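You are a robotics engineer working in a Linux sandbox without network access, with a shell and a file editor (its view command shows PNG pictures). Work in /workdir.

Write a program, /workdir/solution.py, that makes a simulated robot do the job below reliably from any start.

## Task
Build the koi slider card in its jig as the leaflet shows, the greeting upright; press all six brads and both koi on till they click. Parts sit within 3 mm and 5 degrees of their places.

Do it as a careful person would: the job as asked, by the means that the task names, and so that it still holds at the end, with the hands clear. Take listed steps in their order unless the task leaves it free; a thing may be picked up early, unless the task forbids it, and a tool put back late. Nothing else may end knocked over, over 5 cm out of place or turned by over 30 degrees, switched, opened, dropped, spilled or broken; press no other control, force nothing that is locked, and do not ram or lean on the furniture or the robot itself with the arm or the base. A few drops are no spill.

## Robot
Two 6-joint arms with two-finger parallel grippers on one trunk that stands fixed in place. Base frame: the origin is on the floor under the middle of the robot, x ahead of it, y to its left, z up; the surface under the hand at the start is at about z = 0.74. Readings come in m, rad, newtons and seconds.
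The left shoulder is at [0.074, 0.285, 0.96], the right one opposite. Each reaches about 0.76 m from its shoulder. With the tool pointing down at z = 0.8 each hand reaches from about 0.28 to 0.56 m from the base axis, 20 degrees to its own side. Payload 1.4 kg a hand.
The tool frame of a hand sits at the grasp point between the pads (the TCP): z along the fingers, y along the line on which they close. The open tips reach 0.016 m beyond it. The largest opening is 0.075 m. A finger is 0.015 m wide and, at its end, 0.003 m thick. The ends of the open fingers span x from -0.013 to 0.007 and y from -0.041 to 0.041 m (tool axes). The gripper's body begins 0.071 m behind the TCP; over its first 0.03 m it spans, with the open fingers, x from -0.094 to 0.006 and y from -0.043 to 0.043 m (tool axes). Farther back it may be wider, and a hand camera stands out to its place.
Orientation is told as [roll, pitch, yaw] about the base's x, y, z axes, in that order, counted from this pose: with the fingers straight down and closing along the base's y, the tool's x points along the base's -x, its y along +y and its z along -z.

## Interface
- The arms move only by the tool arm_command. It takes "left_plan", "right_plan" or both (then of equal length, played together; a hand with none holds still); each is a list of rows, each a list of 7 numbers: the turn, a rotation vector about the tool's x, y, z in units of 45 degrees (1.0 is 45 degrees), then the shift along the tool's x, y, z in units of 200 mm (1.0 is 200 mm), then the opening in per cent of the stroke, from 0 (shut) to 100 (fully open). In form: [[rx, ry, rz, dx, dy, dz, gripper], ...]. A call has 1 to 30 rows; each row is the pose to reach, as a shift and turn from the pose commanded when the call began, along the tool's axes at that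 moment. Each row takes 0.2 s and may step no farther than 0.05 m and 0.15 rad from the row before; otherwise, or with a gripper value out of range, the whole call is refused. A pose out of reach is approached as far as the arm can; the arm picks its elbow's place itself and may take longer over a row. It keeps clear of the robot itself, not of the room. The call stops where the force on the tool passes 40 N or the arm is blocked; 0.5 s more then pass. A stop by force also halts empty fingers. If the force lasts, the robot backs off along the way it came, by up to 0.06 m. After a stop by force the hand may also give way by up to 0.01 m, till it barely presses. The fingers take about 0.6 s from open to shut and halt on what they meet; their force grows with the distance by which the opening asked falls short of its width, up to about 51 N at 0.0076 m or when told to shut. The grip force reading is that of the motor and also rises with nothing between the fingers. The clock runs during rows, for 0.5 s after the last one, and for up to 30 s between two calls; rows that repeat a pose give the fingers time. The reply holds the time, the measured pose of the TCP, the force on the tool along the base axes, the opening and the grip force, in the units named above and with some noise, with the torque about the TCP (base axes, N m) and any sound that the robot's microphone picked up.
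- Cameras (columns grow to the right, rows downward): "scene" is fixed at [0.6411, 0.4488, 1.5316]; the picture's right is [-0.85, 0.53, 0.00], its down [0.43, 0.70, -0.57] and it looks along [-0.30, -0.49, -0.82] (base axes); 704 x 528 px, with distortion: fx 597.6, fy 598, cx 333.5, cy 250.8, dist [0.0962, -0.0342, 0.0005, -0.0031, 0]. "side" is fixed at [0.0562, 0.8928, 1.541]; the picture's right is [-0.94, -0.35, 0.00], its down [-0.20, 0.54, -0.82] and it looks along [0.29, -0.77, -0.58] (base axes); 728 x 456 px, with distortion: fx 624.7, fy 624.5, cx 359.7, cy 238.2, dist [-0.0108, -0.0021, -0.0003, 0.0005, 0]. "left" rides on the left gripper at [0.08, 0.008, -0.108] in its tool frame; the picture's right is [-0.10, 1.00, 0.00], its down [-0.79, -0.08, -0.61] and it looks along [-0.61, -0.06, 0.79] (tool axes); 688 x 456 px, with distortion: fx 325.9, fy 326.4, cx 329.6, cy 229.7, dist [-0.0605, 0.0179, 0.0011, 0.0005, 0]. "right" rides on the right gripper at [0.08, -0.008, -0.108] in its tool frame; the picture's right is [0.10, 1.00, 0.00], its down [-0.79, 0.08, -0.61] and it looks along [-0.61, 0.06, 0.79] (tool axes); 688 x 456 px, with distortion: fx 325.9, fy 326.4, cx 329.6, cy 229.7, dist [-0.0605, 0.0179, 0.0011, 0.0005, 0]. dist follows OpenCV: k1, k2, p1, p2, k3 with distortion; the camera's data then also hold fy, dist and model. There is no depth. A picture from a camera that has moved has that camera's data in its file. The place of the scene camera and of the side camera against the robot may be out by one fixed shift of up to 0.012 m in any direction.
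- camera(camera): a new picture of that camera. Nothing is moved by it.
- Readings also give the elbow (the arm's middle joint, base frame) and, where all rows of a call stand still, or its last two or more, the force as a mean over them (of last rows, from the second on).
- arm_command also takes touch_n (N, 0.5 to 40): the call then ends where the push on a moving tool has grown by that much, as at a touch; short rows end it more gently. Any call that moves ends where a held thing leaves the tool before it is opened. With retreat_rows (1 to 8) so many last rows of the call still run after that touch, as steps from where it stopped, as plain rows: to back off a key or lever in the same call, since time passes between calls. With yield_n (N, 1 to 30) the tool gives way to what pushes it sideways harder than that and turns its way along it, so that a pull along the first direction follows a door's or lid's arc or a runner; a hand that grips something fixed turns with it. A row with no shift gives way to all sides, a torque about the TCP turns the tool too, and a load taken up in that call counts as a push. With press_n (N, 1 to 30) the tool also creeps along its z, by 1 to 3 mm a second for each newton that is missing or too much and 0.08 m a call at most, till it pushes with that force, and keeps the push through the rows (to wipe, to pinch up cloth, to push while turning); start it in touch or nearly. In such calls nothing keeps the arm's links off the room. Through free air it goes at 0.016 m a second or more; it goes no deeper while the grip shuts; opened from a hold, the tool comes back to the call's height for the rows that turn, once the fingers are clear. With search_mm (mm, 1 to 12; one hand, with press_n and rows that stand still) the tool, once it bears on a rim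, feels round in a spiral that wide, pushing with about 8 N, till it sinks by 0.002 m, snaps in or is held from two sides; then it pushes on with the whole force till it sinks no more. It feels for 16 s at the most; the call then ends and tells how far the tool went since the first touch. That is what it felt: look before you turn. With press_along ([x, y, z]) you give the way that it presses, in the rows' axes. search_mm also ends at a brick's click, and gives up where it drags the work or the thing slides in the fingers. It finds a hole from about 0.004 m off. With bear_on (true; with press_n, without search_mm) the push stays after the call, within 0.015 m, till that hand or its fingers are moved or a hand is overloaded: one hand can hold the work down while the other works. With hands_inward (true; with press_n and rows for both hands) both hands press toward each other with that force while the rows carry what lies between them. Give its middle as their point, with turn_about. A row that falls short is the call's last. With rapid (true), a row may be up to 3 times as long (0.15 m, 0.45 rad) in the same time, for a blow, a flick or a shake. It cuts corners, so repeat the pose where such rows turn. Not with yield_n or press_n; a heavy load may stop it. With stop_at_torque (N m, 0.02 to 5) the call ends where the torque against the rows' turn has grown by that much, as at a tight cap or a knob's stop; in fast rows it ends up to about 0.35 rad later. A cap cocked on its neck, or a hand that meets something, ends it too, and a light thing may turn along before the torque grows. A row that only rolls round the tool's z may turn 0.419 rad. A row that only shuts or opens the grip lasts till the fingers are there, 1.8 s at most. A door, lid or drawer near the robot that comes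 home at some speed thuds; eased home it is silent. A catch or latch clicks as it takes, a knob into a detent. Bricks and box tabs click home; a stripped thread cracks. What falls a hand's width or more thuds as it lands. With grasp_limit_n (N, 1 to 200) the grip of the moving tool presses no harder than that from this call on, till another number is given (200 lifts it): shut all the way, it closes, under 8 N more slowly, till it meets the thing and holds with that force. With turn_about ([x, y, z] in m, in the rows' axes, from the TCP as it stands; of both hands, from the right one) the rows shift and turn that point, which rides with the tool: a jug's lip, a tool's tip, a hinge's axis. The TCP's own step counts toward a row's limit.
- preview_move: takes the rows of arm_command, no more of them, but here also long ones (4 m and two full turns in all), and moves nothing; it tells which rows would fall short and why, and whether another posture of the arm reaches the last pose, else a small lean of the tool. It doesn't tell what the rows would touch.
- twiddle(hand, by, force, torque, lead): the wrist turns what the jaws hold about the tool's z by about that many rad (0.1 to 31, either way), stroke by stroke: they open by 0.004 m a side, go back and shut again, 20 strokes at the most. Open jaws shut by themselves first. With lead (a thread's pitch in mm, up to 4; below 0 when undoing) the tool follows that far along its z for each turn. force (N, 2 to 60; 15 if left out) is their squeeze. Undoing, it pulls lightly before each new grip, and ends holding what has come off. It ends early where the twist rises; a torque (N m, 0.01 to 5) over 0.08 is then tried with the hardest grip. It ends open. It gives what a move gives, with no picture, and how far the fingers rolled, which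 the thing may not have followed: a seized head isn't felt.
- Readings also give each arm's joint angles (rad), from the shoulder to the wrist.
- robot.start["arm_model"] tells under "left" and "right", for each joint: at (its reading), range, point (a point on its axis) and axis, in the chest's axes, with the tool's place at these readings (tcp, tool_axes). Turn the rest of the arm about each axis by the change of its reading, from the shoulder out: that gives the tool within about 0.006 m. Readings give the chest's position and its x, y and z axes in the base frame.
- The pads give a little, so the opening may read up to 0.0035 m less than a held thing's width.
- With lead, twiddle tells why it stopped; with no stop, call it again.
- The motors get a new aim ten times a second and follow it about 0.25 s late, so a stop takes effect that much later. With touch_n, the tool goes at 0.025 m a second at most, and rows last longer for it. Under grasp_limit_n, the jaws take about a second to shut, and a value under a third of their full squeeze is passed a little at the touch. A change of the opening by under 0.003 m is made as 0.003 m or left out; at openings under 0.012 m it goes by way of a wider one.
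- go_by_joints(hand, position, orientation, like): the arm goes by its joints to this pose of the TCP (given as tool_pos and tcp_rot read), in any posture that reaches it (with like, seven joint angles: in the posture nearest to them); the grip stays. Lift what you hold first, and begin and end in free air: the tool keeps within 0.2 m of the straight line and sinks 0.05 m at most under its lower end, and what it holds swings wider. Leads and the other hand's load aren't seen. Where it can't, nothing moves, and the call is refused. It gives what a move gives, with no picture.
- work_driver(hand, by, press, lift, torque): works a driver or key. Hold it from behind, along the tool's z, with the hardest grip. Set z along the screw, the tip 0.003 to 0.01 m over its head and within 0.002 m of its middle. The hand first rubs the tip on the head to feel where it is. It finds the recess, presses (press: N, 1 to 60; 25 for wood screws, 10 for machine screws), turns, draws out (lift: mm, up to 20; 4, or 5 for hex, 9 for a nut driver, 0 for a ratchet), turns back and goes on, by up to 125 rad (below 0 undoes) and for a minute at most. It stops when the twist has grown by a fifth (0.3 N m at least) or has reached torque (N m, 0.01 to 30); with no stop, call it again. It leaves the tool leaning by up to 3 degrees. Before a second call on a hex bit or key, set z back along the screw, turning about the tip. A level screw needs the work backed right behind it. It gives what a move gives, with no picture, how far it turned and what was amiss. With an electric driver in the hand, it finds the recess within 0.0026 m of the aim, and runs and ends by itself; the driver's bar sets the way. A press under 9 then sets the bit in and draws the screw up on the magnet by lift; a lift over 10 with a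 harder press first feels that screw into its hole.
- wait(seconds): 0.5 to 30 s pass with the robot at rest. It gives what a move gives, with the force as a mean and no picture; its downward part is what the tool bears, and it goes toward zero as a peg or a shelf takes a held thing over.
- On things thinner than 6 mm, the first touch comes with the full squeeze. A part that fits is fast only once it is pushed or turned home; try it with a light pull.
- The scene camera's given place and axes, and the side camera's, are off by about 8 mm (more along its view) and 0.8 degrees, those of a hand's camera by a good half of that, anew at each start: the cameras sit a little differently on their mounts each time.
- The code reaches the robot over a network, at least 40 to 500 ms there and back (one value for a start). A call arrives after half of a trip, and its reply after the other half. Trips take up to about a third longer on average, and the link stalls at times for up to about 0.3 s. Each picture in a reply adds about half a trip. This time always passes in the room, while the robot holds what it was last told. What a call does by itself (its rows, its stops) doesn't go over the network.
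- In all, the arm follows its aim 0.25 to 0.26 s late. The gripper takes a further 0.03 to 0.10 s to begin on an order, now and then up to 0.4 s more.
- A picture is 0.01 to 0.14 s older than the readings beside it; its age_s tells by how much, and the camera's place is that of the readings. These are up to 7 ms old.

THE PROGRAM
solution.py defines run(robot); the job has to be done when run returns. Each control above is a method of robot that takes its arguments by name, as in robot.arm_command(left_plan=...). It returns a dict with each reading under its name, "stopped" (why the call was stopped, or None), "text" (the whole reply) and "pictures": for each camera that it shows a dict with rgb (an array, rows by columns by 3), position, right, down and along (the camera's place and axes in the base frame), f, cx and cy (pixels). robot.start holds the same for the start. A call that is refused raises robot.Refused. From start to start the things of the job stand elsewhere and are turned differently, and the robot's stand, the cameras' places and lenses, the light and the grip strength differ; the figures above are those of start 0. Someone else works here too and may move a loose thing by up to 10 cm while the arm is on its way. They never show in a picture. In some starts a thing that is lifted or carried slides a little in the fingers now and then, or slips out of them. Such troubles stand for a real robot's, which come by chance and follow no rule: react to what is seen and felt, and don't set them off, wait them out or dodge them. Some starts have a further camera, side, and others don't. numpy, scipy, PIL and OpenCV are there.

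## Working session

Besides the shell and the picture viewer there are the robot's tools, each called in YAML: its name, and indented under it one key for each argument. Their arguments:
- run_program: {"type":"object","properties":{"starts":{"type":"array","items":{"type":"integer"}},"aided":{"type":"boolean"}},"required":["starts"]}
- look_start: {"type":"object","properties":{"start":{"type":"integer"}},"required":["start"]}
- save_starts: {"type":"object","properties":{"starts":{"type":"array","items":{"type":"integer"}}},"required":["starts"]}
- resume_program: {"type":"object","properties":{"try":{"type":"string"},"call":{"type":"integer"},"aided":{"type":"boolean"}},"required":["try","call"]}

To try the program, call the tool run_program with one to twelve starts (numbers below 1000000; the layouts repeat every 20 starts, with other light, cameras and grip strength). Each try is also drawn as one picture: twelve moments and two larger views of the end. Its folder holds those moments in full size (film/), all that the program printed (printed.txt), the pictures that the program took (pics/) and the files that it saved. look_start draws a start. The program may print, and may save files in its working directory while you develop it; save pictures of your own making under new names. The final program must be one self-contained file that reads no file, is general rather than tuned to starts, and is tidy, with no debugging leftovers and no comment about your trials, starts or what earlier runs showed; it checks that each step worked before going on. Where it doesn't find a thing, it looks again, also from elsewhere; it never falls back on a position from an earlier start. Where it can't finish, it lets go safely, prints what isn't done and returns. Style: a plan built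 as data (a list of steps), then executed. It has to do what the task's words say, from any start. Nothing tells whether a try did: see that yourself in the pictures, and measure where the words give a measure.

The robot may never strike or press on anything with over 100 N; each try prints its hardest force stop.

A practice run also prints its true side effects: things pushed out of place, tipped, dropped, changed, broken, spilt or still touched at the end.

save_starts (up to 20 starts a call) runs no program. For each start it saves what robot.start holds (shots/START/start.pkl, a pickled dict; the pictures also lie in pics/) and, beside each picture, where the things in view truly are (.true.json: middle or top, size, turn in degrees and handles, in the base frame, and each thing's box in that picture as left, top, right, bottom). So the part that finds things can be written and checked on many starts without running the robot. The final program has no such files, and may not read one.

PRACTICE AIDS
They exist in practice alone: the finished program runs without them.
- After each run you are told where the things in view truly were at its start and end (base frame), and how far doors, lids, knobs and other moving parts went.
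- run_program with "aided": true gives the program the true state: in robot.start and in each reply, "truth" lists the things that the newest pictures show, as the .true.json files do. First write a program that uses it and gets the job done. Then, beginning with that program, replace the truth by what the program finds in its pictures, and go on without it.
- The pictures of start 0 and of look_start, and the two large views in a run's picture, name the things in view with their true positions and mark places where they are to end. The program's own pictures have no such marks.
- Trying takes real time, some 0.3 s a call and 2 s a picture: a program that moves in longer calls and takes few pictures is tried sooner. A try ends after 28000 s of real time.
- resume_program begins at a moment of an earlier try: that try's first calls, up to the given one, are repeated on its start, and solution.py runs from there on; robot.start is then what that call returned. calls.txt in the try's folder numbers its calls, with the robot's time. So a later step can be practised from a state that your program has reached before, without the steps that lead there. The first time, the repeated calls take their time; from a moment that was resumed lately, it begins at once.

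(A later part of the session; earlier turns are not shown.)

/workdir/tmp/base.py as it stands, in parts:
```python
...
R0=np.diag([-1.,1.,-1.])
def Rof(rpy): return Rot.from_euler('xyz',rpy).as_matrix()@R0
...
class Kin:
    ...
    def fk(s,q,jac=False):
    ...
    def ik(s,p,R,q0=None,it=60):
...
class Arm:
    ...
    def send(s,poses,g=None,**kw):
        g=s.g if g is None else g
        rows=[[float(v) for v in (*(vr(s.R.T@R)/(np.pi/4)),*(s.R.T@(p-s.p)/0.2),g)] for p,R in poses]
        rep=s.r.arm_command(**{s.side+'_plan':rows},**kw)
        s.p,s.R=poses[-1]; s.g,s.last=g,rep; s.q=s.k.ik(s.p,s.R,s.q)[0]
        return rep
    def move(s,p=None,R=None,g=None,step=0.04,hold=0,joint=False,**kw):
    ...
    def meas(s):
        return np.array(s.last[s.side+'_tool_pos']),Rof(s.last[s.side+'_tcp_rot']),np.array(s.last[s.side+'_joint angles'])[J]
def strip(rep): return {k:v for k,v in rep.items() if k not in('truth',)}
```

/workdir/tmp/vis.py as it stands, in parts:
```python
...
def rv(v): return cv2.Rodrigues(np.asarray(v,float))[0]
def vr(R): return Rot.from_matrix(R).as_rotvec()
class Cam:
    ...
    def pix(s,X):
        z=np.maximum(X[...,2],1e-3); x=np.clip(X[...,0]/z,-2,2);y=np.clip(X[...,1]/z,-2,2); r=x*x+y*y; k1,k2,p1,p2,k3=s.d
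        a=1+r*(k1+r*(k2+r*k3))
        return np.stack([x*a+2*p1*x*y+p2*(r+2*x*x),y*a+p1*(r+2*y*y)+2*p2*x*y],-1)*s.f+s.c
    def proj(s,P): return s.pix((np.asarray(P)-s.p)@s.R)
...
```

```bash
cd /workdir/tmp; cat > ba.py <<'E'
from vis import *
from scipy.optimize import least_squares
from scipy.sparse import lil_matrix
import sys
COL=dict(blue=(68,110,179),teal=(59,177,175),mint=(150,215,172),orange=(248,194,120),white=(226,231,214),wood=(190,165,110),black=(46,49,47),table=(130,137,133),dark=(30,30,25),green=(70,150,66))
G=dict(cx=0.4430,cy=-0.055,cyaw=0,zc=0.753,cw=0.0665,cl=0.09,pitch=0.043,sw=0.011,sl=0.086,ow=0.008,ol=0.022,op=0.0215,
  s0=0.413,s1=0.461,s2=0.509,sy=-0.3,stw=0.008,stl=0.085,sth=0.075,str=0.0028,
  bt=0.347,bm=0.422,bb=0.497,by=0.19,bw=0.021,bl=0.089,bn=0.025,bd=0.0055,bh=0.075,br=0.0025,bho=0.0,
  nx=0.277,nw=0.01,nl=0.085,nh=0.075,nr=0.0025,
  bx0=0.225,bx1=0.536,by0=-0.40,by1=0.29,zb=0.749,zs=0.763,zt=0.762)
def seg(a,b,n,m=0.06):
    a=np.array(a,float);b=np.array(b,float); t=np.linspace(m,1-m,n)[:,None]; d=(b-a)/np.linalg.norm(b-a)
    return a+(b-a)*t, np.tile([d[1],-d[0]],(n,1))
def poly(pts,ns):
    o=[seg(pts[i],pts[(i+1)%len(pts)],n,0.06 if n>5 else 0.25) for i,n in enumerate(ns) if n]
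    return np.vstack([a for a,b in o]),np.vstack([b for a,b in o])
def rect(w,l,n=(2,20)): return poly([(-w,-l),(w,-l),(w,l),(-w,l)],[n[0],n[1],n[0],n[1]])
def arc(c,r,a0,a1,n,s=1):
    a=np.linspace(a0,a1,n,endpoint=False)+(a1-a0)/n/2; u=np.c_[np.cos(a),np.sin(a)]; return np.array(c)+r*u,u*s
def model(g,off=(0,0)):
    out=[]
    def add(name,pn,c,z,th,ci,co,yaw=0):
        p,n=pn; R=rv([0,0,yaw])[:2,:2]; p=p@R.T+c+off; n=n@R.T
        out.append((name,np.c_[p,np.full(len(p),z)],np.c_[n,np.zeros(len(p))],th,ci,co))
    c=np.array([g['cx'],g['cy']])
    def sh(pn,d): return pn[0]+d,pn[1]
    for k,col in((-1,'blue'),(0,'teal'),(1,'mint')): add('stripe',sh(rect(g['sw'],g['sl'],(3,20)),[k*g['pitch'],0]),c,g['zc'],0,col,'white',g['cyaw'])
    for k in(-1,1):
        add('orange',sh(rect(g['ow'],g['ol'],(0,6)),[k*g['op'],0]),c,g['zc'],0,'orange','white',g['cyaw'])
        add('orange',arc([k*g['op'],g['ol']],g['ow'],0,np.pi,5),c,g['zc'],0,'orange','white',g['cyaw'])
        add('orange',arc([k*g['op'],-g['ol']],g['ow'],np.pi,2*np.pi,5),c,g['zc'],0,'orange','white',g['cyaw'])
    add('card',poly([(-g['cw'],-g['cl']),(g['cw'],-g['cl']),(g['cw'],g['cl']),(-g['cw'],g['cl'])],[10,14,10,14]),c,g['zc'],g['zc']-g['zb'],'white','wood',g['cyaw'])
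    for k in('s0','s1','s2'):
        add('strip',rect(g['stw'],g['stl'],(3,20)),[g[k],g['sy']],g['zs'],0.004,'black','wood')
    for k,col,(n0,n1) in(('bt','teal',(1,1)),('bm','mint',(1,0)),('bb','blue',(0,1))):
        w,l,n,d=g['bw'],g['bl'],g['bn'],g['bd']
        pts=[(-w,-l),(w,-l),(w,-n),(w-d*n1-1e-9,-n),(w-d*n1-1e-9,n),(w,n),(w,l),(-w,l),(-w,n),(-w+d*n0+1e-9,n),(-w+d*n0+1e-9,-n),(-w,-n)]
        add('band',poly(pts,[6,8,n1,6,n1,8,6,8,n0,6,n0,8]),[g[k],g['by']],g['zt'],0.003,col,'wood')
        for s in(-1,1): add('bandhole',arc([g['bho']*(n0-n1),s*g['bh']],g['br'],0,2*np.pi,8,-1),[g[k],g['by']],g['zt'],0,col,'dark')
    add('banner',rect(g['nw'],g['nl']-0.01,(0,20)),[g['nx'],g['by']],g['zt'],0.003,'white','wood')
    for s in(-1,1): add('banhole',arc([0,s*g['nh']],g['nr'],0,2*np.pi,8,-1),[g['nx'],g['by']],g['zt'],0,'white','dark')
    add('board',poly([(g['bx0'],g['by0']),(g['bx1'],g['by0']),(g['bx1'],g['by1']),(g['bx0'],g['by1'])],[20,50,20,50]),[0,0],g['zb'],0.009,'wood','table')
    return out
def flat(m):
    P=np.vstack([e[1] for e in m]);N=np.vstack([e[2] for e in m]);th=np.concatenate([[e[3]]*len(e[1]) for e in m])
    ci=np.vstack([[COL[e[4]]]*len(e[1]) for e in m]).astype(float);co=np.vstack([[COL[e[5]]]*len(e[1]) for e in m]).astype(float)
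    nm=np.concatenate([[e[0]]*len(e[1]) for e in m]); return P,N,th,ci,co,nm
def cdist(a,b):
    la=np.log(a+12);lb=np.log(b+12); d=la-lb; m=d.mean(-1,keepdims=True)
    return ((d-m)**2).sum(-1)/0.16**2+(m[...,0]/0.5)**2
def measure(c,P,N,th,ci,co,rad):
    low=(np.einsum('ij,ij->i',c.p-P,N)>0)
    Q=P-np.outer(low*th,[0,0,1]); T=np.cross([0,0,1],N)
    uv=c.proj(Q); t=c.proj(Q+T*1e-4)-uv; t/=np.linalg.norm(t,axis=1)[:,None]+1e-12; n=np.c_[t[:,1],-t[:,0]]
    n*=np.sign(np.einsum('ij,ij->i',c.proj(Q+N*1e-4)-uv,n))[:,None]
    s=np.arange(-rad-3,rad+3.01,0.5); xy=(uv[:,None]+n[:,None]*s[None,:,None]).astype(np.float32)
    pr=cv2.remap(c.img,xy[...,0],xy[...,1],cv2.INTER_CUBIC,borderMode=cv2.BORDER_REPLICATE).clip(0,255)
    F=ci/np.linalg.norm(ci,axis=1)[:,None]; d=co-ci
    ch=co-F*np.einsum('ij,ij->i',co,F)[:,None]
    d=np.where(((th>0)&(ci.sum(1)>200))[:,None],ch,d); d/=np.linalg.norm(d,axis=1)[:,None]
    v=np.einsum('ijk,ik->ij',pr,d); g=(v[:,2:]-v[:,:-2])[:,4:-4]; sm=s[5:-5]
    a=pr[:,:-10];b=pr[:,10:]; dark=(co.sum(1)<100)[:,None]
    sc=g*np.exp(-0.15*(cdist(a,ci[:,None])+np.where(dark,0,cdist(b,co[:,None]))))
    pk=np.zeros_like(g,bool); pk[:,1:-1]=(g[:,1:-1]>=g[:,:-2])&(g[:,1:-1]>g[:,2:])
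    sc=np.where(pk,sc,0)*np.exp(-0.5*(sm/rad)**2); k=sc.argmax(1).clip(1,len(sm)-2); i=np.arange(len(k))
    y0,y1,y2=g[i,k-1],g[i,k],g[i,k+1]; o=sm[k]+0.25*(y0-y2)/np.minimum(y0-2*y1+y2,-1e-6)
    ob=uv+n*o[:,None]; H,W=c.img.shape[:2]
    ok=(sc[i,k]>2.5)&(ob[:,0]>3)&(ob[:,0]<W-4)&(ob[:,1]>3)&(ob[:,1]<H-4)&((Q-c.p)@c.R[:,2]>0.05)&(np.linalg.norm(Q-c.p,axis=1)<0.45)
    return ok,low,ob,n
def fit(c,fl,rads=(25,25,15,10,6,4,3)):
    P,N,th,ci,co,nm=fl
    for rad in rads:
        ok,low,ob,n=measure(c,P,N,th,ci,co,rad); Q=(P-np.outer(low*th,[0,0,1]))[ok]; p0,R0=c.p.copy(),c.R.copy()
        def res(x):
            X=(Q-p0-x[:3])@(rv(x[3:])@R0); return np.r_[np.einsum('ij,ij->i',c.pix(X)-ob[ok],n[ok]),x[:3]/0.02,x[3:]/0.06]
        r=least_squares(res,np.zeros(6),loss='cauchy',f_scale=max(0.5,rad/5),x_scale=0.01); c.p=p0+r.x[:3]; c.R=rv(r.x[3:])@R0
    return ok.sum(),np.median(np.abs(r.fun[:-6])),(np.abs(r.fun[:-6])<1).sum()
if __name__=='__main__':
    log=pickle.load(open('../runs/003_start14/log.pkl','rb'))
    cams=[Cam(l['pic']) for l in log]; g=dict(G)
    fixed={'sy','by','zb','s1','bm'}; keys=[k for k in g if k not in fixed]
    for it in range(4):
        fl=flat(model(g)); st=[]
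        for i,c in enumerate(cams):
            if it in (0,1): cams[i]=c=Cam(log[i]['pic']); st.append(fit(c,fl))
            else: st.append(fit(c,fl,(4,3)))
        good=[i for i,s in enumerate(st) if s[2]>70 and s[2]>0.6*s[0]]
        print('good',len(good),'bad',[(i,st[i][0],st[i][2]) for i in range(len(st)) if i not in good])
        M=[measure(cams[i],*fl[:5],4) for i in good]
        for gn in range(4):
            def geo(gg): return flat(model(gg))
            f0=geo(g); dG=[]
            for k in keys:
                g2=dict(g); g2[k]+=1e-5; dG.append(geo(g2))
            H=np.eye(len(keys))/0.01**2; b=np.zeros(len(keys)); keep=[]; allr=[];alln=[]
            for i,(ok,low,ob,n) in zip(good,M):
                c=cams[i]
                def r_(f,x=np.zeros(6)):
                    Q=(f[0]-np.outer(low*f[2],[0,0,1]))[ok]; return np.einsum('ij,ij->i',c.pix((Q-c.p-x[:3])@(rv(x[3:])@c.R))-ob[ok],n[ok])
                r=r_(f0); A=np.array([(r_(f)-r)/1e-5 for f in dG]).T; B=np.array([(r_(f0,x)-r)/1e-5 for x in np.eye(6)*1e-5]).T
                w=1/(1+(r/0.4)**2); Hb=np.linalg.inv(B.T@(B*w[:,None])); C=A.T@(B*w[:,None])
                H+=A.T@(A*w[:,None])-C@Hb@C.T; b+=A.T@(w*r)-C@Hb@(B.T@(w*r)); keep.append((c,Hb,C,B.T@(w*r))); allr.append(r);alln.append(f0[5][ok])
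            d=-np.linalg.solve(H,b)
            for k,v in zip(keys,d): g[k]+=v
            for c,Hb,C,bb in keep:
                x=-Hb@(bb+C.T@d); c.p=c.p+x[:3]; c.R=rv(x[3:])@c.R
        allr=np.concatenate(allr);alln=np.concatenate(alln)
        print({k:(round(float(np.median(allr[alln==k])),2),round(float(np.median(np.abs(allr[alln==k]))),2)) for k in set(alln.tolist())})
    print({k:round(float(v)*1000,2) for k,v in g.items()})
    pickle.dump((g,{i:(cams[i].p,cams[i].R) for i in good}),open('ba14.pkl','wb'))
E
time python3 ba.py
```

```text
good 19 bad [(0, np.int64(401), np.int64(236)), (1, np.int64(231), np.int64(130)), (3, np.int64(258), np.int64(143)), (6, np.int64(286), np.int64(165)), (7, np.int64(212), np.int64(122)), (8, np.int64(291), np.int64(161)), (9, np.int64(189), np.int64(101)), (10, np.int64(297), np.int64(164)), (11, np.int64(280), np.int64(153)), (12, np.int64(274), np.int64(159)), (13, np.int64(195), np.int64(104)), (14, np.int64(358), np.int64(212)), (16, np.int64(265), np.int64(153)), (17, np.int64(131), np.int64(64)), (19, np.int64(224), np.int64(133)), (20, np.int64(184), np.int64(106)), (21, np.int64(154), np.int64(81)), (22, np.int64(75), np.int64(40)), (24, np.int64(236), np.int64(141)), (31, np.int64(345), np.int64(206)), (32, np.int64(142), np.int64(71)), (34, np.int64(296), np.int64(156)), (35, np.int64(285), np.int64(165)), (36, np.int64(355), np.int64(161)), (38, np.int64(271), np.int64(155)), (41, np.int64(373), np.int64(202))]
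{'bandhole': (-0.12, 0.3), 'stripe': (-0.0, 0.19), 'board': (-0.06, 0.38), 'band': (-0.01, 0.25), 'strip': (0.08, 0.42), 'banner': (-0.0, 0.18), 'card': (-0.04, 0.28), 'orange': (0.1, 0.24), 'banhole': (-0.0, 0.21)}
good 45 bad []
{'bandhole': (-0.07, 0.27), 'stripe': (0.02, 0.12), 'board': (-0.03, 0.38), 'band': (0.0, 0.25), 'strip': (-0.0, 0.15), 'banner': (0.0, 0.2), 'card': (-0.06, 0.26), 'orange': (0.06, 0.18), 'banhole': (-0.03, 0.2)}
good 45 bad []
{'bandhole': (-0.04, 0.16), 'stripe': (0.03, 0.1), 'board': (-0.0, 0.35), 'band': (0.01, 0.24), 'strip': (0.0, 0.14), 'banner': (-0.01, 0.2), 'card': (-0.02, 0.25), 'orange': (0.06, 0.18), 'banhole': (-0.02, 0.16)}
good 45 bad []
{'bandhole': (-0.03, 0.16), 'stripe': (0.02, 0.1), 'board': (0.01, 0.35), 'band': (0.0, 0.25), 'strip': (-0.0, 0.13), 'banner': (-0.01, 0.19), 'card': (-0.02, 0.25), 'orange': (0.06, 0.18), 'banhole': (-0.02, 0.15)}
{'cx': 436.87, 'cy': -55.19, 'cyaw': 0.2, 'zc': 751.85, 'cw': 68.92, 'cl': 92.0, 'pitch': 43.98, 'sw': 12.0, 'sl': 88.0, 'ow': 8.01, 'ol': 23.07, 'op': 21.96, 's0': 413.04, 's1': 461.0, 's2': 508.92, 'sy': -300.0, 'stw': 8.01, 'stl': 84.85, 'sth': 75.0, 'str': 2.8, 'bt': 346.88, 'bm': 422.0, 'bb': 496.92, 'by': 190.0, 'bw': 21.04, 'bl': 89.04, 'bn': 24.46, 'bd': 5.73, 'bh': 74.07, 'br': 2.41, 'bho': -0.02, 'nx': 276.89, 'nw': 10.26, 'nl': 86.17, 'nh': 74.0, 'nr': 2.4, 'bx0': 226.93, 'bx1': 536.51, 'by0': -414.97, 'by1': 290.49, 'zb': 749.0, 'zs': 762.71, 'zt': 761.96}
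real	0m18.054s
user	0m21.620s
sys	0m0.400s
```

```bash
cd /workdir/tmp; cat > cal.py <<'E'
from vis import *
from base import Kin,Rof,J
from scipy.optimize import least_squares
log=pickle.load(open('../runs/003_start14/log.pkl','rb')); g,poses=pickle.load(open('ba14.pkl','rb'))
st=pickle.load(open('../shots/14/start.pkl','rb'))
for side in('right','left'):
    k=Kin(st,side); D=[]
    for i,l in enumerate(log):
        if l['side']!=side: continue
        c=Cam(l['pic']); p=np.array(l['rep'][side+'_tool_pos']); R=Rof(l['rep'][side+'_tcp_rot']); q=np.array(l['rep'][side+'_joint angles'])[J]
        D.append((i,c.p,c.R,q,p,R,*poses[i]))
    he=[(R.T@(cp-p),R.T@cR) for i,cp,cR,q,p,R,_,_ in D]
    hp=np.mean([h[0] for h in he],0); hR=Rot.from_matrix([h[1] for h in he]).mean().as_matrix()
    print(side,hp,np.std([h[0] for h in he],0)*1000,np.std([vr(h[1]@hR.T) for h in he],0)*1000)
    rows=[]
    for i,cp,cR,q,p,R,tp,tR in D:
        Rt=cR@hR.T; pt=cp-Rt@hp; q2,e=k.ik(pt,Rt,q)
        Rtt=tR@hR.T; ptt=tp-Rtt@hp; q3,e=k.ik(ptt,Rtt,q2)
        _,_,Jm,P=k.fk(q2,True)
        rows.append((i,q2,(q3-q2),(ptt-pt),vr(Rtt@Rt.T),Jm,P))
        if i<27 or side=='left' and i<43: print(i,np.round(q2,2),'dq',np.round((q3-q2)*1000).astype(int),'dp',np.round((ptt-pt)*1000,1),'dr',np.round(np.degrees(vr(Rtt@Rt.T)),1))
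E
python3 cal.py
```

```text
right [ 0.0802 -0.0077 -0.108 ] [0.3438 0.3332 0.2063] [0.7557 0.812  0.6366]
0 [0.55 0.85 0.94 1.35 1.56 0.55] dq [ 14 -29  34 -33   6   3] dp [-1.7  5.1  3.4] dr [ 0.6 -1.5  0.6]
1 [0.5  1.1  0.83 1.22 1.56 0.51] dq [ 14 -42  64 -51   5   0] dp [-2.2  5.1  3.1] dr [ 0.5 -1.6  0.8]
2 [0.38 0.87 1.31 0.97 1.57 0.39] dq [ 12 -33  40 -35   4   0] dp [-1.6  4.   3.8] dr [ 0.4 -1.5  0.7]
3 [0.66 0.96 1.11 0.91 1.69 0.65] dq [ 16 -30  44 -38  10   0] dp [-3.7  5.2  3.1] dr [ 0.4 -1.4  0.9]
4 [0.68 0.55 1.93 0.18 1.93 0.6 ] dq [ 19 -24  28 -23  13   1] dp [-4.9  4.   4.5] dr [ 0.2 -1.3  0.7]
5 [ 0.58  1.07  0.69  1.39  1.58 -0.12] dq [ 13 -51  82 -54   5  -1] dp [-3.7  3.8  2.7] dr [ 0.4 -1.2  0.8]
6 [ 0.64  0.95  0.93  1.27  1.57 -0.93] dq [  7 -36  54 -35   7  -4] dp [-2.3  0.6  3. ] dr [ 0.3 -1.   0.6]
7 [ 0.64  0.99  1.06  1.08  1.57 -0.93] dq [  6 -32  47 -31   7  -5] dp [-2.1  0.5  3.3] dr [ 0.2 -1.   0.6]
8 [ 0.71  1.16  0.55  1.43  1.57 -0.86] dq [  6 -58 103 -61   7  -5] dp [-2.2  0.5  2.4] dr [ 0.3 -1.   0.6]
9 [ 0.71  0.83  1.39  0.92  1.57 -0.86] dq [ 10 -28  35 -24   9  -4] dp [-2.4  1.1  3.6] dr [ 0.2 -1.1  0.8]
10 [0.52 1.03 0.78 1.34 1.57 0.51] dq [ 16 -38  55 -43   5   1] dp [-2.6  5.7  3. ] dr [ 0.5 -1.4  0.8]
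11 [0.47 0.88 1.04 1.22 1.57 1.17] dq [ 14 -17  15 -24   7  -2] dp [0.1 6.  3.4] dr [ 0.3 -1.5  0.9]
12 [0.47 0.75 1.28 1.12 1.57 1.86] dq [ 12 -13   5 -20  12  -2] dp [2.1 5.1 4.4] dr [ 0.1 -1.8  0.8]
13 [0.47 0.82 1.39 0.93 1.57 1.87] dq [ 11 -16   8 -21  12  -4] dp [2.2 4.7 4.8] dr [ 0.2 -1.8  0.8]
14 [0.37 0.59 1.46 1.09 1.57 0.37] dq [ 15 -29  24 -24   4   2] dp [-1.5  5.1  4.2] dr [ 0.4 -1.6  0.7]
15 [0.17 0.53 1.9  0.71 1.57 0.17] dq [ 13 -35  28 -20   1   1] dp [-1.1  3.9  5. ] dr [ 0.2 -1.6  0.7]
16 [0.03 0.76 1.48 1.2  1.56 0.03] dq [  8 -31  27 -30  -6  -6] dp [1.6 3.2 2.6] dr [ 0.5 -1.9  0.7]
17 [0.21 0.34 2.23 0.57 1.57 0.2 ] dq [ 16 -42  27 -17   1   5] dp [-1.   3.8  4.9] dr [ 0.3 -1.8  0.6]
18 [ 0.24  0.12  2.59 -0.15  1.7   0.2 ] dq [ 19 -52  33  -6  11   5] dp [-4.9  3.1  7. ] dr [ 0.  -1.5  0.5]
19 [0.   0.83 1.13 1.18 1.57 0.  ] dq [  8 -38  45 -32  -3  -5] dp [-1.3  3.4  4.3] dr [ 0.2 -1.4  0.7]
20 [ 0.    1.16  0.79  1.48  1.57 -0.  ] dq [  6 -46  68 -53  -5  -5] dp [0.8 3.1 2. ] dr [ 0.4 -1.8  0.6]
21 [ 0.11  0.68  1.67  0.81  1.57 -1.46] dq [ -2 -37  37 -22   3 -12] dp [-1.9 -1.5  6. ] dr [-0.1 -1.3  0.6]
22 [ 0.37  0.42  2.14  0.59  1.57 -1.2 ] dq [  6 -38  27 -12   7  -4] dp [-1.6 -0.1  5.9] dr [ 0.1 -1.4  0.6]
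23 [ 0.5   0.52  1.99  0.63  1.57 -0.5 ] dq [ 11 -35  29 -18   6   1] dp [-2.3  1.6  4.9] dr [ 0.4 -1.3  0.6]
24 [0.64 0.64 1.79 0.71 1.57 0.14] dq [ 14 -28  25 -22   7   3] dp [-1.8  3.3  3.9] dr [ 0.6 -1.4  0.6]
25 [ 0.69  0.29  2.46 -0.2   1.68  0.16] dq [ 22 -35  31 -18  17   0] dp [-5.3  1.6  5.5] dr [ 0.2 -1.5  0.7]
26 [0.31 0.22 1.7  1.22 1.57 0.31] dq [ 18 -31  13 -14   2   4] dp [-1.6  4.7  4.8] dr [ 0.5 -1.7  0.8]
left [ 0.0797  0.0072 -0.1081] [0.5775 0.3279 0.1118] [0.6951 0.9582 0.8421]
31 [0.27 0.59 1.31 1.25 1.56 0.27] dq [ -6 -70  89 -65   7  22] dp [-3.9  3.5  3. ] dr [-0.3 -2.6  1.6]
32 [0.23 1.01 0.8  1.34 1.57 0.23] dq [  -3 -102  172 -114    9   24] dp [-4.6  3.   2.6] dr [-0.1 -2.6  1.6]
33 [0.24 0.98 1.04 1.42 1.51 0.23] dq [ -10  -81  130 -102   12   22] dp [-2.2  5.3 -0.7] dr [ 0.3 -3.1  1.6]
34 [0.28 0.7  1.54 1.19 1.5  0.27] dq [ -9 -63  85 -77  11  22] dp [-1.7  4.5 -0.7] dr [ 0.1 -3.2  1.6]
35 [0.37 0.33 2.13 0.69 1.57 0.37] dq [ -6 -67  70 -54   9  24] dp [-3.7  3.5  2.6] dr [-0.6 -2.9  1.7]
36 [ 0.4   0.53  1.62  0.98  1.57 -1.16] dq [ -3 -39  38 -53  15  27] dp [3.9 1.9 5.1] dr [-0.5 -3.2  1.8]
37 [ 0.41  0.63  1.72  0.79  1.57 -1.16] dq [ -5 -38  42 -57  14  25] dp [4.1 2.6 5.1] dr [-0.5 -3.1  1.8]
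38 [0.27 0.64 1.46 1.05 1.57 0.27] dq [ -3 -71  95 -74   9  23] dp [-4.3  3.   2.8] dr [-0.3 -2.9  1.5]
39 [0.19 0.44 1.77 0.93 1.57 1.75] dq [ 16 -73  85 -66   3  41] dp [-5.5 -4.   5.6] dr [-0.5 -3.1  1.5]
40 [0.18 0.55 1.87 0.72 1.57 1.75] dq [ 15 -70  88 -74   3  41] dp [-5.  -3.7  6. ] dr [-0.5 -3.2  1.5]
41 [0.55 0.87 0.98 1.29 1.57 0.56] dq [   4  -87  142 -100   12   34] dp [-4.5  1.9  1.5] dr [-0.8 -2.6  1.8]
42 [0.34 0.12 1.82 1.2  1.57 0.34] dq [  4 -70  57 -39  14  33] dp [-4.8  1.7  2.7] dr [-0.3 -3.1  1.7]
```

```bash
cd /workdir/tmp; cat > cal2.py <<'E'
from vis import *
from base import Kin,Rof,J
from scipy.optimize import least_squares
import sys
log=pickle.load(open('../runs/003_start14/log.pkl','rb')); g,poses=pickle.load(open('ba14.pkl','rb'))
st=pickle.load(open('../shots/14/start.pkl','rb'))
def torques(k,q):
    p,R,Jm,P=k.fk(q,True); A=Jm[3:].T
    ms=[(2,1.2,(P[1]+P[2])/2),(3,1.0,(P[2]+P[3])/2),(4,0.45,(P[3]+P[4])/2),(5,0.4,(P[4]+P[5])/2),(6,0.7,P[5]+R[:,2]*0.03+R[:,0]*0.01)]
    return np.array([sum(np.cross(c-P[j],[0,0,-9.81*m])@A[j] for n,m,c in ms if n>j) for j in range(6)])
for side in('right','left'):
    k=Kin(st,side); D=[]
    for i,l in enumerate(log):
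        if l['side']!=side: continue
        c=Cam(l['pic']); p=np.array(l['rep'][side+'_tool_pos']); R=Rof(l['rep'][side+'_tcp_rot']); q=np.array(l['rep'][side+'_joint angles'])[J]
        D.append((i,c.p,c.R,q,p,R,*poses[i],l['qc']))
    he=[(d[5].T@(d[1]-d[4]),d[5].T@d[2]) for d in D]
    hp=np.array([0.08,-0.008 if side=='right' else 0.008,-0.108]); hR=Rot.from_matrix([h[1] for h in he]).mean().as_matrix()
    Q=[];Tq=[];src=[]
    for i,cp,cR,q,p,R,tp,tR,qc in D:
        q2=k.ik(p,R,q)[0]; Q.append(q2); Tq.append(torques(k,q2))
    for name,mask in(('off+he',[1,1,0,0,0]),('+comp',[1,1,1,0,0]),('+base',[1,1,1,1,0]),('+back',[1,1,1,0,1]),('all',[1,1,1,1,1])):
        sig=np.r_[[0.03*mask[0]]*6,[0.004*mask[1]]*3,[0.01*mask[1]]*3,[0.02*mask[2]]*6,[0.004*mask[3]]*3,[0.03*mask[3]]*3,[0.005*mask[4]]*6]
        def res(z,raw=False):
            x=z*sig; o=[]
            for d,q,t in zip(D,Q,Tq):
                p,R=k.fk(q+x[:6]+x[12:18]*t+x[24:30]*np.tanh((q-d[8])/0.002)); B=rv(x[21:24]); p=B@(p-k.pt[0])+k.pt[0]+x[18:21]; R=B@R
                cp=p+R@(hp+x[6:9]); cR=R@rv(x[9:12])@hR
                e=vr(cR@d[7].T); tcp=d[7]@hR.T@(-hp)
                o.append(np.r_[(cp-d[6]+np.cross(e,tcp))*1000,e*1000/3])
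            return np.array(o) if raw else np.r_[np.ravel(o)/0.3,z]
        r=least_squares(res,np.zeros(30),loss='soft_l1'); o=res(r.x,True)
        print(side,name,'rms',np.round(np.sqrt((o**2).mean(0))*[1,1,1,3,3,3],2),'\n   ',np.round((r.x*sig*1000)[sig>0],1))
    print(np.round(np.array(Tq)[:4],2))
E
python3 cal2.py
```

```text
right off+he rms [1.12 0.9  1.8  4.68 2.93 1.77] 
    [  7.7 -13.1  21.8 -31.5   7.9  -3.1   3.2   2.2  -4.2  -5.8  -3.2  -2. ]
right +comp rms [0.71 0.77 0.78 3.22 3.22 1.85] 
    [  8.6 -38.6  20.6 -29.2   9.9  -2.2   2.4   2.3  -3.1  -7.4  -2.2  -1.9   0.    2.1   0.5  12.  -33.7  -0.9]
right +base rms [0.39 0.33 0.23 1.24 1.35 1.62] 
    [  1.2   5.1   1.5 -29.5   2.7  -7.6   2.    2.   -4.3  -6.4  -0.7  -2.4  -0.    0.9   0.5   8.3  -6.9  -1.   -4.6   0.5   1.1  -0.2 -16.    1.2]
right +back rms [0.73 0.76 0.82 3.15 3.14 1.85] 
    [  8.6 -37.9  19.2 -29.1   9.8  -2.2   2.5   2.3  -3.   -7.7  -2.1  -1.9   0.    2.    0.7  12.6 -32.3  -0.9  -0.2  -0.5  -0.7  -1.   -0.7  -0. ]
right all rms [0.34 0.31 0.24 1.24 1.31 1.49] 
    [  0.6   5.6   0.3 -29.5   2.3  -8.9   1.9   1.9  -4.3  -6.3  -0.4  -2.5  -0.    0.8   0.6   8.1  -4.7  -0.9  -5.    0.8   1.   -0.7 -15.7   0.6   1.1  -0.1  -0.5  -0.5
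  -0.2   0.7]
[[ 0.   11.31  5.18  0.11  0.04 -0.  ]
 [ 0.   12.41  5.14  0.1   0.04 -0.  ]
 [ 0.   11.08  4.82  0.09  0.03 -0.  ]
 [ 0.   11.92  5.25  0.35 -0.02 -0.  ]]
left off+he rms [2.05 1.73 3.44 2.82 3.12 2.17] 
    [  7.2 -48.5  65.1 -71.3   9.5  31.3   3.3   4.7  -3.2  -1.8   5.   -5.2]
left +comp rms [1.72 1.69 2.01 3.08 3.3  2.17] 
    [  7.5 -74.7  50.7 -70.4   8.7  31.6   2.9   4.7  -2.5  -2.6   6.8  -5.3   0.    2.8   2.7  21.    9.7   0.5]
left +base rms [0.28 0.55 0.25 1.67 1.19 1.94] 
    [ -1.4  10.4   3.6 -57.1   0.2  21.8   2.9   5.1  -5.5  -2.4   5.7  -4.7  -0.    1.    0.7  12.4  33.4   0.3 -10.9  -0.6  -1.    0.5 -27.9   1.4]
left +back rms [1.74 1.68 1.89 3.15 3.45 2.11] 
    [  8.  -76.6  51.4 -68.9   9.4  32.1   2.8   4.7  -2.4  -2.    6.3  -5.3   0.    3.    2.4  22.4   2.8   0.4   0.2   0.6  -0.4  -1.5  -0.6  -0.9]
left all rms [0.28 0.44 0.16 1.53 1.18 1.67] 
    [ -0.9   9.8   3.7 -56.3   0.8  22.7   2.8   4.9  -4.9  -2.4   5.7  -4.7   0.    1.1   0.4  13.2  32.1   0.2 -11.1  -0.1  -0.6  -0.2 -26.9   0.9   1.9   0.3   0.3   0.1
   0.7   0.6]
[[ 0.    9.66  5.15  0.09  0.02 -0.  ]
 [ 0.   12.08  5.17  0.1   0.02 -0.  ]
 [ 0.   11.39  4.63 -0.33  0.05  0.  ]
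 [ 0.    9.55  4.28 -0.33  0.05  0.  ]]
```

```bash
cd /workdir; python3 - <<'E'
import sys; sys.path.insert(0,'tmp')
from vis import *
from base import Rof
for s in range(0,20,3):
    st=pickle.load(open(f'shots/{s}/start.pkl','rb')); o=[]
    for side in('left','right'):
        c=Cam(st['pictures'][side]); R=Rof(st[side+'_tcp_rot']); o+=[R.T@(c.p-st[side+'_tool_pos']),np.round(R.T@c.R[:,2],3)]
    print(s,*o,c.f,c.c,c.d[:2],c.rgb.shape[:2],list(st['pictures']))
E
cat tmp/base.py > solution.py; cat >> solution.py <<'E'
def run(robot):
    L=Arm(robot,'left'); R=Arm(robot,'right')
    L.move([0.25,0.45,0.98],[0,0,0],joint=True)
    A=R
    def show(tag,rep=None,ref=None):
        if rep is not None: A.last=rep
        pm,Rm,q=A.meas(); ref=A.p if ref is None else ref
        print(tag,'t',A.last['time'],'err',np.round((pm-ref)*1000,1),np.round(vr(Rm@A.R.T)*1000,0),'dq',np.round((q-A.q)*1000),'F',A.last['right_force'],A.last['stopped'] or '')
    A.move([0.45,-0.1,0.80],[0,0,1.57],joint=True,g=0); show('arrive')
    for i in range(3): show('wait',robot.wait(seconds=1.0))
    goal=A.p.copy()
    for rnd in range(3):
        for i in range(5):
            pm,Rm,q=A.meas(); A.move(A.p+(goal-pm),hold=1); show('corr',ref=goal)
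        goal=goal+[[0.002,0.002,-0.004],[-0.003,0.001,0.002],[0,0,0]][rnd]
    print('steps')
    for i in range(8): A.move(A.p+[0.001,0,0]); show('x+1')
    for i in range(8): A.move(A.p+[0,0,-0.001]); show('z-1')
    print('dither')
    for d in ([0.01,0,0],[0,0.01,0],[0,0,0.01],[-0.01,-0.01,-0.01]):
        A.move(A.p+d); show('moved'); q0=A.q.copy()
        A.send([A.k.fk(q0+a*np.array([1,-1,1,1,1,1])) for a in (0.02,0.02,-0.016,-0.016,0.012,0.012,-0.008,-0.008,0.005,0.005,-0.003,-0.003,0,0)]); show('dith')
    print('press')
    A.move([0.28,-0.14,0.80],[0,0,1.0]); A.move([0.28,-0.14,0.772]); show('above')
    for i in range(10): A.move(A.p+[0,0,-0.002],hold=2); show('z %.4f'%A.p[2])
    show('wait',robot.wait(seconds=2.0))
    A.move([0.28,-0.14,0.772],hold=2); show('up')
    for n in (3,10,20):
        rep=A.move(hold=10,press_n=n); show('press%d'%n); print([l for l in rep['text'].split('\n') if not l.startswith(('left','right_','chest'))])
        A.move(hold=2); show('still'); A.move(A.p+[0,0,0.01],hold=2); show('up10')
    rep=A.move(A.p+[0,0,-0.03],touch_n=4); show('touch'); print([l for l in rep['text'].split('\n') if not l.startswith(('left','right_','chest'))])
    A.move(hold=2); show('still'); A.move(A.p+[0,0,0.03],hold=2); show('up30')
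E
```

```text
0 [ 0.0788  0.0078 -0.108 ] [-0.61  -0.062  0.79 ] [ 0.08   -0.0088 -0.1082] [-0.61   0.058  0.79 ] [325.9 326.4] [329.6 229.7] [-0.0605  0.0179] (456, 688) ['scene', 'right', 'left', 'side']
3 [ 0.0792  0.0073 -0.1082] [-0.61  -0.061  0.79 ] [ 0.0808 -0.0078 -0.1082] [-0.611  0.058  0.79 ] [325.9 326.4] [329.6 229.7] [-0.0605  0.0179] (456, 688) ['scene', 'right', 'left', 'side']
6 [ 0.0796  0.0071 -0.1082] [-0.609 -0.059  0.791] [ 0.0804 -0.0077 -0.1082] [-0.609  0.06   0.791] [325.9 326.4] [329.6 229.7] [-0.0605  0.0179] (456, 688) ['scene', 'right', 'left', 'side']
9 [ 0.0796  0.0073 -0.1082] [-0.609 -0.059  0.791] [ 0.0803 -0.0079 -0.1079] [-0.609  0.06   0.791] [325.9 326.4] [329.6 229.7] [-0.0605  0.0179] (456, 688) ['scene', 'right', 'left', 'side']
12 [ 0.0806  0.0084 -0.108 ] [-0.609 -0.062  0.791] [ 0.0793 -0.0073 -0.1079] [-0.61   0.058  0.79 ] [325.9 326.4] [329.6 229.7] [-0.0605  0.0179] (456, 688) ['scene', 'right', 'left', 'side']
15 [ 0.0792  0.0071 -0.1081] [-0.61 -0.06  0.79] [ 0.0804 -0.0079 -0.108 ] [-0.609  0.06   0.791] [325.9 326.4] [329.6 229.7] [-0.0605  0.0179] (456, 688) ['scene', 'right', 'left', 'side']
18 [ 0.0796  0.0087 -0.1082] [-0.608 -0.061  0.792] [ 0.0791 -0.0079 -0.1081] [-0.608  0.06   0.791] [325.9 326.4] [329.6 229.7] [-0.0605  0.0179] (456, 688) ['scene', 'right', 'left', 'side']
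```

run_program:
  starts: [14]

```text
start 14: the program ran to its end; ended at 98 s after 70 calls; force stops 0; side effects: none; picture: runs/004_start14/film.png
truly, at the start (base frame, m): black spacer strip middle [0.509, -0.3, 0.761], turned -90.0 degrees; black spacer strip middle [0.461, -0.3, 0.761], turned -90.0 degrees; black spacer strip middle [0.413, -0.3, 0.761], turned -90.0 degrees; mint green inked band middle [0.422, 0.19, 0.76], turned -90.0 degrees; teal inked band middle [0.347, 0.19, 0.76], turned -90.0 degrees; blue inked band middle [0.497, 0.19, 0.76], turned -90.0 degrees; greeting banner middle [0.277, 0.19, 0.76], turned -90.0 degrees; lily pad middle [0.277, -0.245, 0.76], turned -90.0 degrees; white slider middle [0.336, 0.022, 0.755], turned -60.0 degrees; lily pad middle [0.277, -0.345, 0.76], turned -90.0 degrees; white slider middle [0.32, -0.095, 0.755], turned -90.0 degrees; orange koi middle [0.347, -0.242, 0.761], turned -90.0 degrees; orange koi middle [0.347, -0.342, 0.761], turned -90.0 degrees; gold brad middle [0.205, 0.003, 0.745], turned 17.0 degrees; gold brad middle [0.229, -0.061, 0.754], turned -74.0 degrees; gold brad middle [0.33, -0.179, 0.754], turned 6.0 degrees
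truly, at the end (base frame, m): black spacer strip middle [0.509, -0.3, 0.761], turned -90.0 degrees; black spacer strip middle [0.461, -0.3, 0.761], turned -90.0 degrees; black spacer strip middle [0.413, -0.3, 0.761], turned -90.0 degrees; mint green inked band middle [0.422, 0.19, 0.76], turned -90.0 degrees; teal inked band middle [0.347, 0.19, 0.76], turned -90.0 degrees; blue inked band middle [0.497, 0.19, 0.76], turned -90.0 degrees; greeting banner middle [0.277, 0.19, 0.76], turned -90.0 degrees; lily pad middle [0.277, -0.245, 0.76], turned -90.0 degrees; white slider middle [0.336, 0.022, 0.755], turned -60.0 degrees; lily pad middle [0.277, -0.345, 0.76], turned -90.0 degrees; white slider middle [0.32, -0.095, 0.755], turned -90.0 degrees; orange koi middle [0.347, -0.243, 0.761], turned -90.0 degrees; orange koi middle [0.347, -0.343, 0.761], turned -90.0 degrees; gold brad middle [0.205, 0.003, 0.745], turned 17.0 degrees; gold brad middle [0.229, -0.061, 0.754], turned -74.0 degrees; gold brad middle [0.33, -0.179, 0.754], turned 6.0 degrees
, 6.8] 
z 0.7540 t 72.9 err [ 0.7  2.1 11.1] [ 3. -2.  0.] dq [  4. -31. -12.  40.   0.   2.] F [-0.7, -0.3, 9.1] 
z 0.7520 t 74.1 err [ 0.9  1.8 13. ] [0. 0. 0.] dq [  2. -35. -16.  51.   0.   2.] F [-1.5, -0.3, 10.6] 
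wait t 76.8 err [ 0.9  1.8 13. ] [0. 0. 0.] dq [  2. -35. -16.  51.   0.   2.] F [-1.3, -0.8, 10.9] 
up t 78.0 err [-1.6 -0.6 -1. ] [-7.  8. -0.] dq [ 2.  7. -3.  8.  0.  2.] F [0.7, 0.3, -0.3] 
press3 t 80.8 err [ 0.2  1.1 -6.5] [ 3. -2.  1.] dq [  1.  19.   3. -27.   0.   1.] F [-0.8, -0.3, 4.0] 
['time: 80.8', "right joints allow a turn about the tool's z of: [2.443, -1.745]", 'head pan, tilt: [-0.14, 1.127]']
still t 82.1 err [ 0.2  1.1 -6.6] [ 2. -1.  1.] dq [  1.  19.   3. -27.   0.   1.] F [-1.0, 0.1, 4.1] 
up10 t 83.3 err [ -2.3  -0.8 -14.3] [-5.  8.  2.] dq [  2.  43.  13. -46.   0.   1.] F [0.8, -0.5, -1.1] 
press10 t 86.2 err [  0.4   1.8 -17.1] [ 3. -4.  2.] dq [  4.  50.  13. -68.   0.   2.] F [-1.6, -1.7, 11.1] 
['time: 86.2', "right joints allow a turn about the tool's z of: [2.443, -1.745]", 'head pan, tilt: [-0.14, 1.127]']
still t 87.4 err [  0.4   1.9 -17.1] [ 3. -4.  2.] dq [  4.  50.  13. -68.   0.   2.] F [-1.6, -1.9, 10.4] 
up10 t 88.7 err [  0.4   1.8 -26.7] [ 3. -4.  2.] dq [   2.   75.   23. -105.    0.    2.] F [0.6, -0.2, 3.1] 
press20 t 91.5 err [  0.5   1.2 -27.5] [-3. -5.  0.] dq [   4.   81.   20. -103.    5.    6.] F [-3.3, 0.1, 22.4] 
['time: 91.5', "right joints allow a turn about the tool's z of: [2.443, -1.745]", 'head pan, tilt: [-0.14, 1.127]']
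still t 92.8 err [  0.4   1.3 -27.4] [-5. -4.  0.] dq [   6.   81.   20. -103.    5.    6.] F [-2.0, -1.0, 20.9] 
up10 t 94.0 err [  0.5   1.3 -37. ] [-3. -5.  0.] dq [   4.  107.   32. -139.    5.    6.] F [-0.9, -0.3, 11.7] 
touch t 95.1 err [-0.7  0.3 -5. ] [-8.  0.  0.] dq [  4.  19.  -2. -11.   5.   4.] F [1.5, 0.6, 0.7] stopped in row 1 (right hand): the force on the tool changed by as much as was asked; the commanded pose now lies on the row's line, as far along as the tool got
['time: 95.1', "right joints allow a turn about the tool's z of: [2.443, -1.745]", 'head pan, tilt: [-0.14, 1.127]', "stopped in row 1 (right hand): the force on the tool changed by as much as was asked; the commanded pose now lies on the row's line, as far along as the tool got"]
still t 96.4 err [-0.7 -0.2 -6.4] [-5. -3.  0.] dq [  4.  19.   5. -23.   5.   4.] F [-0.5, 0.3, 0.7] 
up30 t 97.6 err [-1.1 -0.9 -8.2] [-6.  0.  2.] dq [  4.  19.  13. -29.   5.   2.] F [0.9, 0.2, 1.0]
```

```bash
cd /workdir; head -n 48 $(ls -d runs/* | tail -1)/printed.txt | cut -c1-200
```

```text
arrive t 7.5 err [-0.7 -0.8  1.2] [ 0.  2. -6.] dq [-0. -2. -0.  4.  0.  6.] F [-4.2, -2.9, 0.2] 
wait t 9.1 err [-0.5 -0.9  1.5] [-0.  0. -8.] dq [-2. -2. -0.  4.  0.  6.] F [-1.0, -0.8, -0.4] 
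wait t 10.8 err [-0.5 -0.8  1.5] [-0.  0. -8.] dq [-2. -2. -0.  4.  0.  6.] F [-1.1, -0.4, -0.1] 
wait t 12.4 err [-0.5 -0.8  1.5] [-0.  0. -8.] dq [-2. -2. -0.  4.  0.  6.] F [-1.0, -0.3, 0.0] 
corr t 13.4 err [ 0.8  0.  -0.1] [-0.  0. -6.] dq [-1. -1. -4.  5.  0.  5.] F [-0.7, -1.1, 0.5] 
corr t 14.5 err [ 0.5  0.9 -0.3] [ 2. -2. -6.] dq [-1.  2. -8.  4.  0.  4.] F [1.1, 0.3, -0.2] 
corr t 15.5 err [-0.6  0.2 -1.3] [-2.  2. -4.] dq [ 0.  6. -8.  7.  0.  5.] F [0.6, 1.2, -0.4] 
corr t 16.6 err [-0.4 -0.1 -1.3] [-2.  2. -6.] dq [ 0.  6. -3.  1.  0.  6.] F [0.5, 0.7, -0.3] 
corr t 17.6 err [-0.8 -0.7 -0.9] [-4.  5. -6.] dq [ 1.  7. -0. -1.  0.  7.] F [-0.6, -0.4, -0.2] 
corr t 18.7 err [1.8 0.8 5.2] [ 3. -5. -6.] dq [-0. -5. -1.  2.  0.  5.] F [-0.7, -1.1, 0.8] 
corr t 19.7 err [ 0.4  0.5 -1.2] [ 2. -2. -4.] dq [-1.  2. -9.  7.  0.  4.] F [-0.8, -0.5, 0.4] 
corr t 20.7 err [-1.5 -0.8 -2.8] [-2.  4. -4.] dq [-0.  7. -5.  3.  0.  5.] F [0.7, 1.0, -1.0] 
corr t 21.8 err [-1.4  0.1 -0.5] [-4.  5. -2.] dq [2. 4. 2. 1. 0. 6.] F [0.0, -0.4, -0.3] 
corr t 22.8 err [0.4 0.5 1.1] [ 0.  2. -4.] dq [ 2. -0.  3. -0.  0.  7.] F [-1.0, -0.5, 0.4] 
corr t 23.9 err [ 0.2 -1.3 -1.7] [-4.  5. -2.] dq [-1.  6. -0.  2.  0.  3.] F [2.5, 2.6, -0.3] 
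corr t 24.9 err [-0.9 -0.5 -1. ] [-5.  9. -3.] dq [-1.  7.  2.  1.  0.  2.] F [-0.7, -0.1, 0.0] 
corr t 26.0 err [0.6 1.  1.8] [-4.  5. -3.] dq [-1.  6. -2.  3.  0.  2.] F [-3.7, -3.0, 0.2] 
corr t 27.0 err [1.1 0.4 0.4] [-2.  3. -4.] dq [ 1.  5. -6.  3.  0.  4.] F [1.0, 0.8, -0.2] 
corr t 28.1 err [-1.  -0.7 -0.8] [-3.  7. -3.] dq [-0.  6. -2.  3.  0.  3.] F [1.1, 0.6, -0.8] 
steps
x+1 t 28.9 err [-2.1 -0.8 -2.1] [-3.  7. -4.] dq [0. 5. 4. 0. 0. 4.] F [-1.0, -0.7, -0.2] 
x+1 t 29.8 err [-2.3 -0.7 -1.6] [-4.  5. -4.] dq [ 1. -0.  7. -1.  0.  5.] F [-0.6, -0.3, -0.6] 
x+1 t 30.6 err [-1.9 -0.3 -0.2] [-2.  2. -4.] dq [ 2. -2.  6. -1.  0.  7.] F [-1.4, -0.9, -0.1] 
x+1 t 31.4 err [-1.   0.1  0.7] [-0. -2. -4.] dq [ 2. -6.  6. -2.  0.  6.] F [-0.9, 0.0, 0.3] 
x+1 t 32.3 err [-0.8  0.5  1.4] [ 2. -2. -4.] dq [ 1. -6.  6. -3.  0.  6.] F [-4.2, -1.7, -0.4] 
x+1 t 33.2 err [-0.8  1.   1.9] [ 2. -2. -4.] dq [ 2. -5.  2.  1.  0.  7.] F [-3.2, -2.1, -0.3] 
x+1 t 34.0 err [-1.1  1.2  2.4] [ 2. -2. -4.] dq [ 3. -8.  3.  1.  0.  8.] F [-0.7, -0.5, 0.6] 
x+1 t 34.9 err [-0.7  0.   1.8] [ 2. -2. -4.] dq [ 1. -8.  7. -2.  0.  3.] F [-2.0, -1.3, 0.5] 
z-1 t 35.7 err [-0.1  0.6  1.5] [ 2. -2. -4.] dq [ 1. -2. -1.  2.  0.  5.] F [-1.0, -0.3, 0.5] 
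z-1 t 36.6 err [-0.1  0.6  2.5] [ 2. -2. -4.] dq [ 1. -4. -3.  5.  0.  5.] F [-1.3, 0.4, 0.5] 
z-1 t 37.5 err [0.2 0.8 3.3] [ 2. -4. -4.] dq [ 1. -5. -4.  6.  0.  5.] F [-0.6, 0.3, 0.1] 
z-1 t 38.5 err [0.3 0.7 3.4] [ 2. -2. -4.] dq [ 1. -4. -6.  8.  0.  5.] F [0.0, 0.9, -0.1] 
z-1 t 39.3 err [0.9 0.9 3.5] [ 2. -4. -4.] dq [ 1. -3. -7.  7.  0.  5.] F [-0.6, 0.6, 0.0] 
z-1 t 40.1 err [0.5 0.8 2.1] [ 2. -2. -3.] dq [ 1. -3. -5.  5.  0.  3.] F [-3.3, -1.8, 0.4] 
z-1 t 41.0 err [0.1 0.8 1.6] [ 2. -2. -3.] dq [ 1. -3. -3.  3.  0.  3.] F [-2.3, -1.8, 0.2] 
z-1 t 41.8 err [-0.3  2.1  2.5] [ 2. -3. -1.] dq [ 4. -4. -4.  3.  0.  5.] F [1.6, -0.1, 2.0] 
dither
moved t 42.7 err [-0.8  1.   1.2] [-0. -2. -4.] dq [ 3. -1.  1.  1.  0.  7.] F [-3.6, -1.0, 0.3] 
dith t 46.1 err [-0.6 -1.  -0.6] [-0. -2. -4.] dq [-2. -5. 15. -9.  2.  2.] F [-0.8, -0.3, -0.3] 
moved t 46.9 err [ 0.1 -0.6  1.7] [ 5. -9. -3.] dq [ -1. -13.  19. -14.   0.   3.] F [-2.4, -2.2, 0.4] 
dith t 50.4 err [-0.1  0.5 -1.7] [ 2. -0.  1.] dq [ 1.  3.  3. -5. -2. -1.] F [1.0, 1.0, -0.8] 
moved t 51.2 err [-2.2 -0.6 -4. ] [-2.  5.  2.] dq [  1.   2.  15. -10.  -2.  -1.] F [0.5, -0.7, -1.3] 
dith t 54.7 err [-0.8 -0.6 -1.5] [ 2.  4. -3.] dq [-1.  0.  6. -4. -2.  1.] F [-0.8, 0.8, 0.1] 
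moved t 55.5 err [-2.5  0.2 -2.8] [-2.  7. -1.] dq [ 3.  4.  6. -2. -2.  3.] F [3.3, 2.0, -0.8] 
dith t 59.0 err [-0.7  0.2 -0.9] [0. 2. 1.] dq [ 1.  1.  5. -4. -2.  0.] F [-3.2, -2.0, -0.2] 
press
above t 61.5 err [0.3 2.  3. ] [ 2. -1.  1.] dq [ 4. -7. -9. 12.  0.  2.] F [0.1, 0.4, 1.1] 
z 0.7700 t 62.7 err [0.5 1.9 3.3] [ 3. -2.  0.] dq [ 4. -8. -4. 10.  0.  2.] F [-0.3, -1.2, 0.1] 
```

```bash
cd /workdir; cat tmp/base.py > solution.py; cat >> solution.py <<'E'
def run(robot):
    L=Arm(robot,'left'); R=Arm(robot,'right')
    log=[]
    for A,O,p,yaw,park in ((R,L,[0.45,-0.1,0.82],1.57,[0.25,0.45,0.98]),(L,R,[0.40,0.05,0.82],-1.0,[0.25,-0.45,0.98])):
        O.move(park,[0,0,0],joint=True)
        A.move(p,[0,0,yaw],joint=True,g=0); q0=A.q.copy()
        seq=list(range(0,24,2))+list(range(24,-24,-2))+list(range(-24,2,2))+[20,0,-20,0,10,4,14,-5,30,22,0]
        for a in seq:
            rep=A.send([A.k.fk(q0+a*0.001*np.array([1,-1,1,1,1,1]))])
            log.append((A.side,A.q.copy(),strip(rep)))
    pickle.dump((log,robot.start['arm_model']),open('log.pkl','wb'))
E
```

```text
(no output)
```

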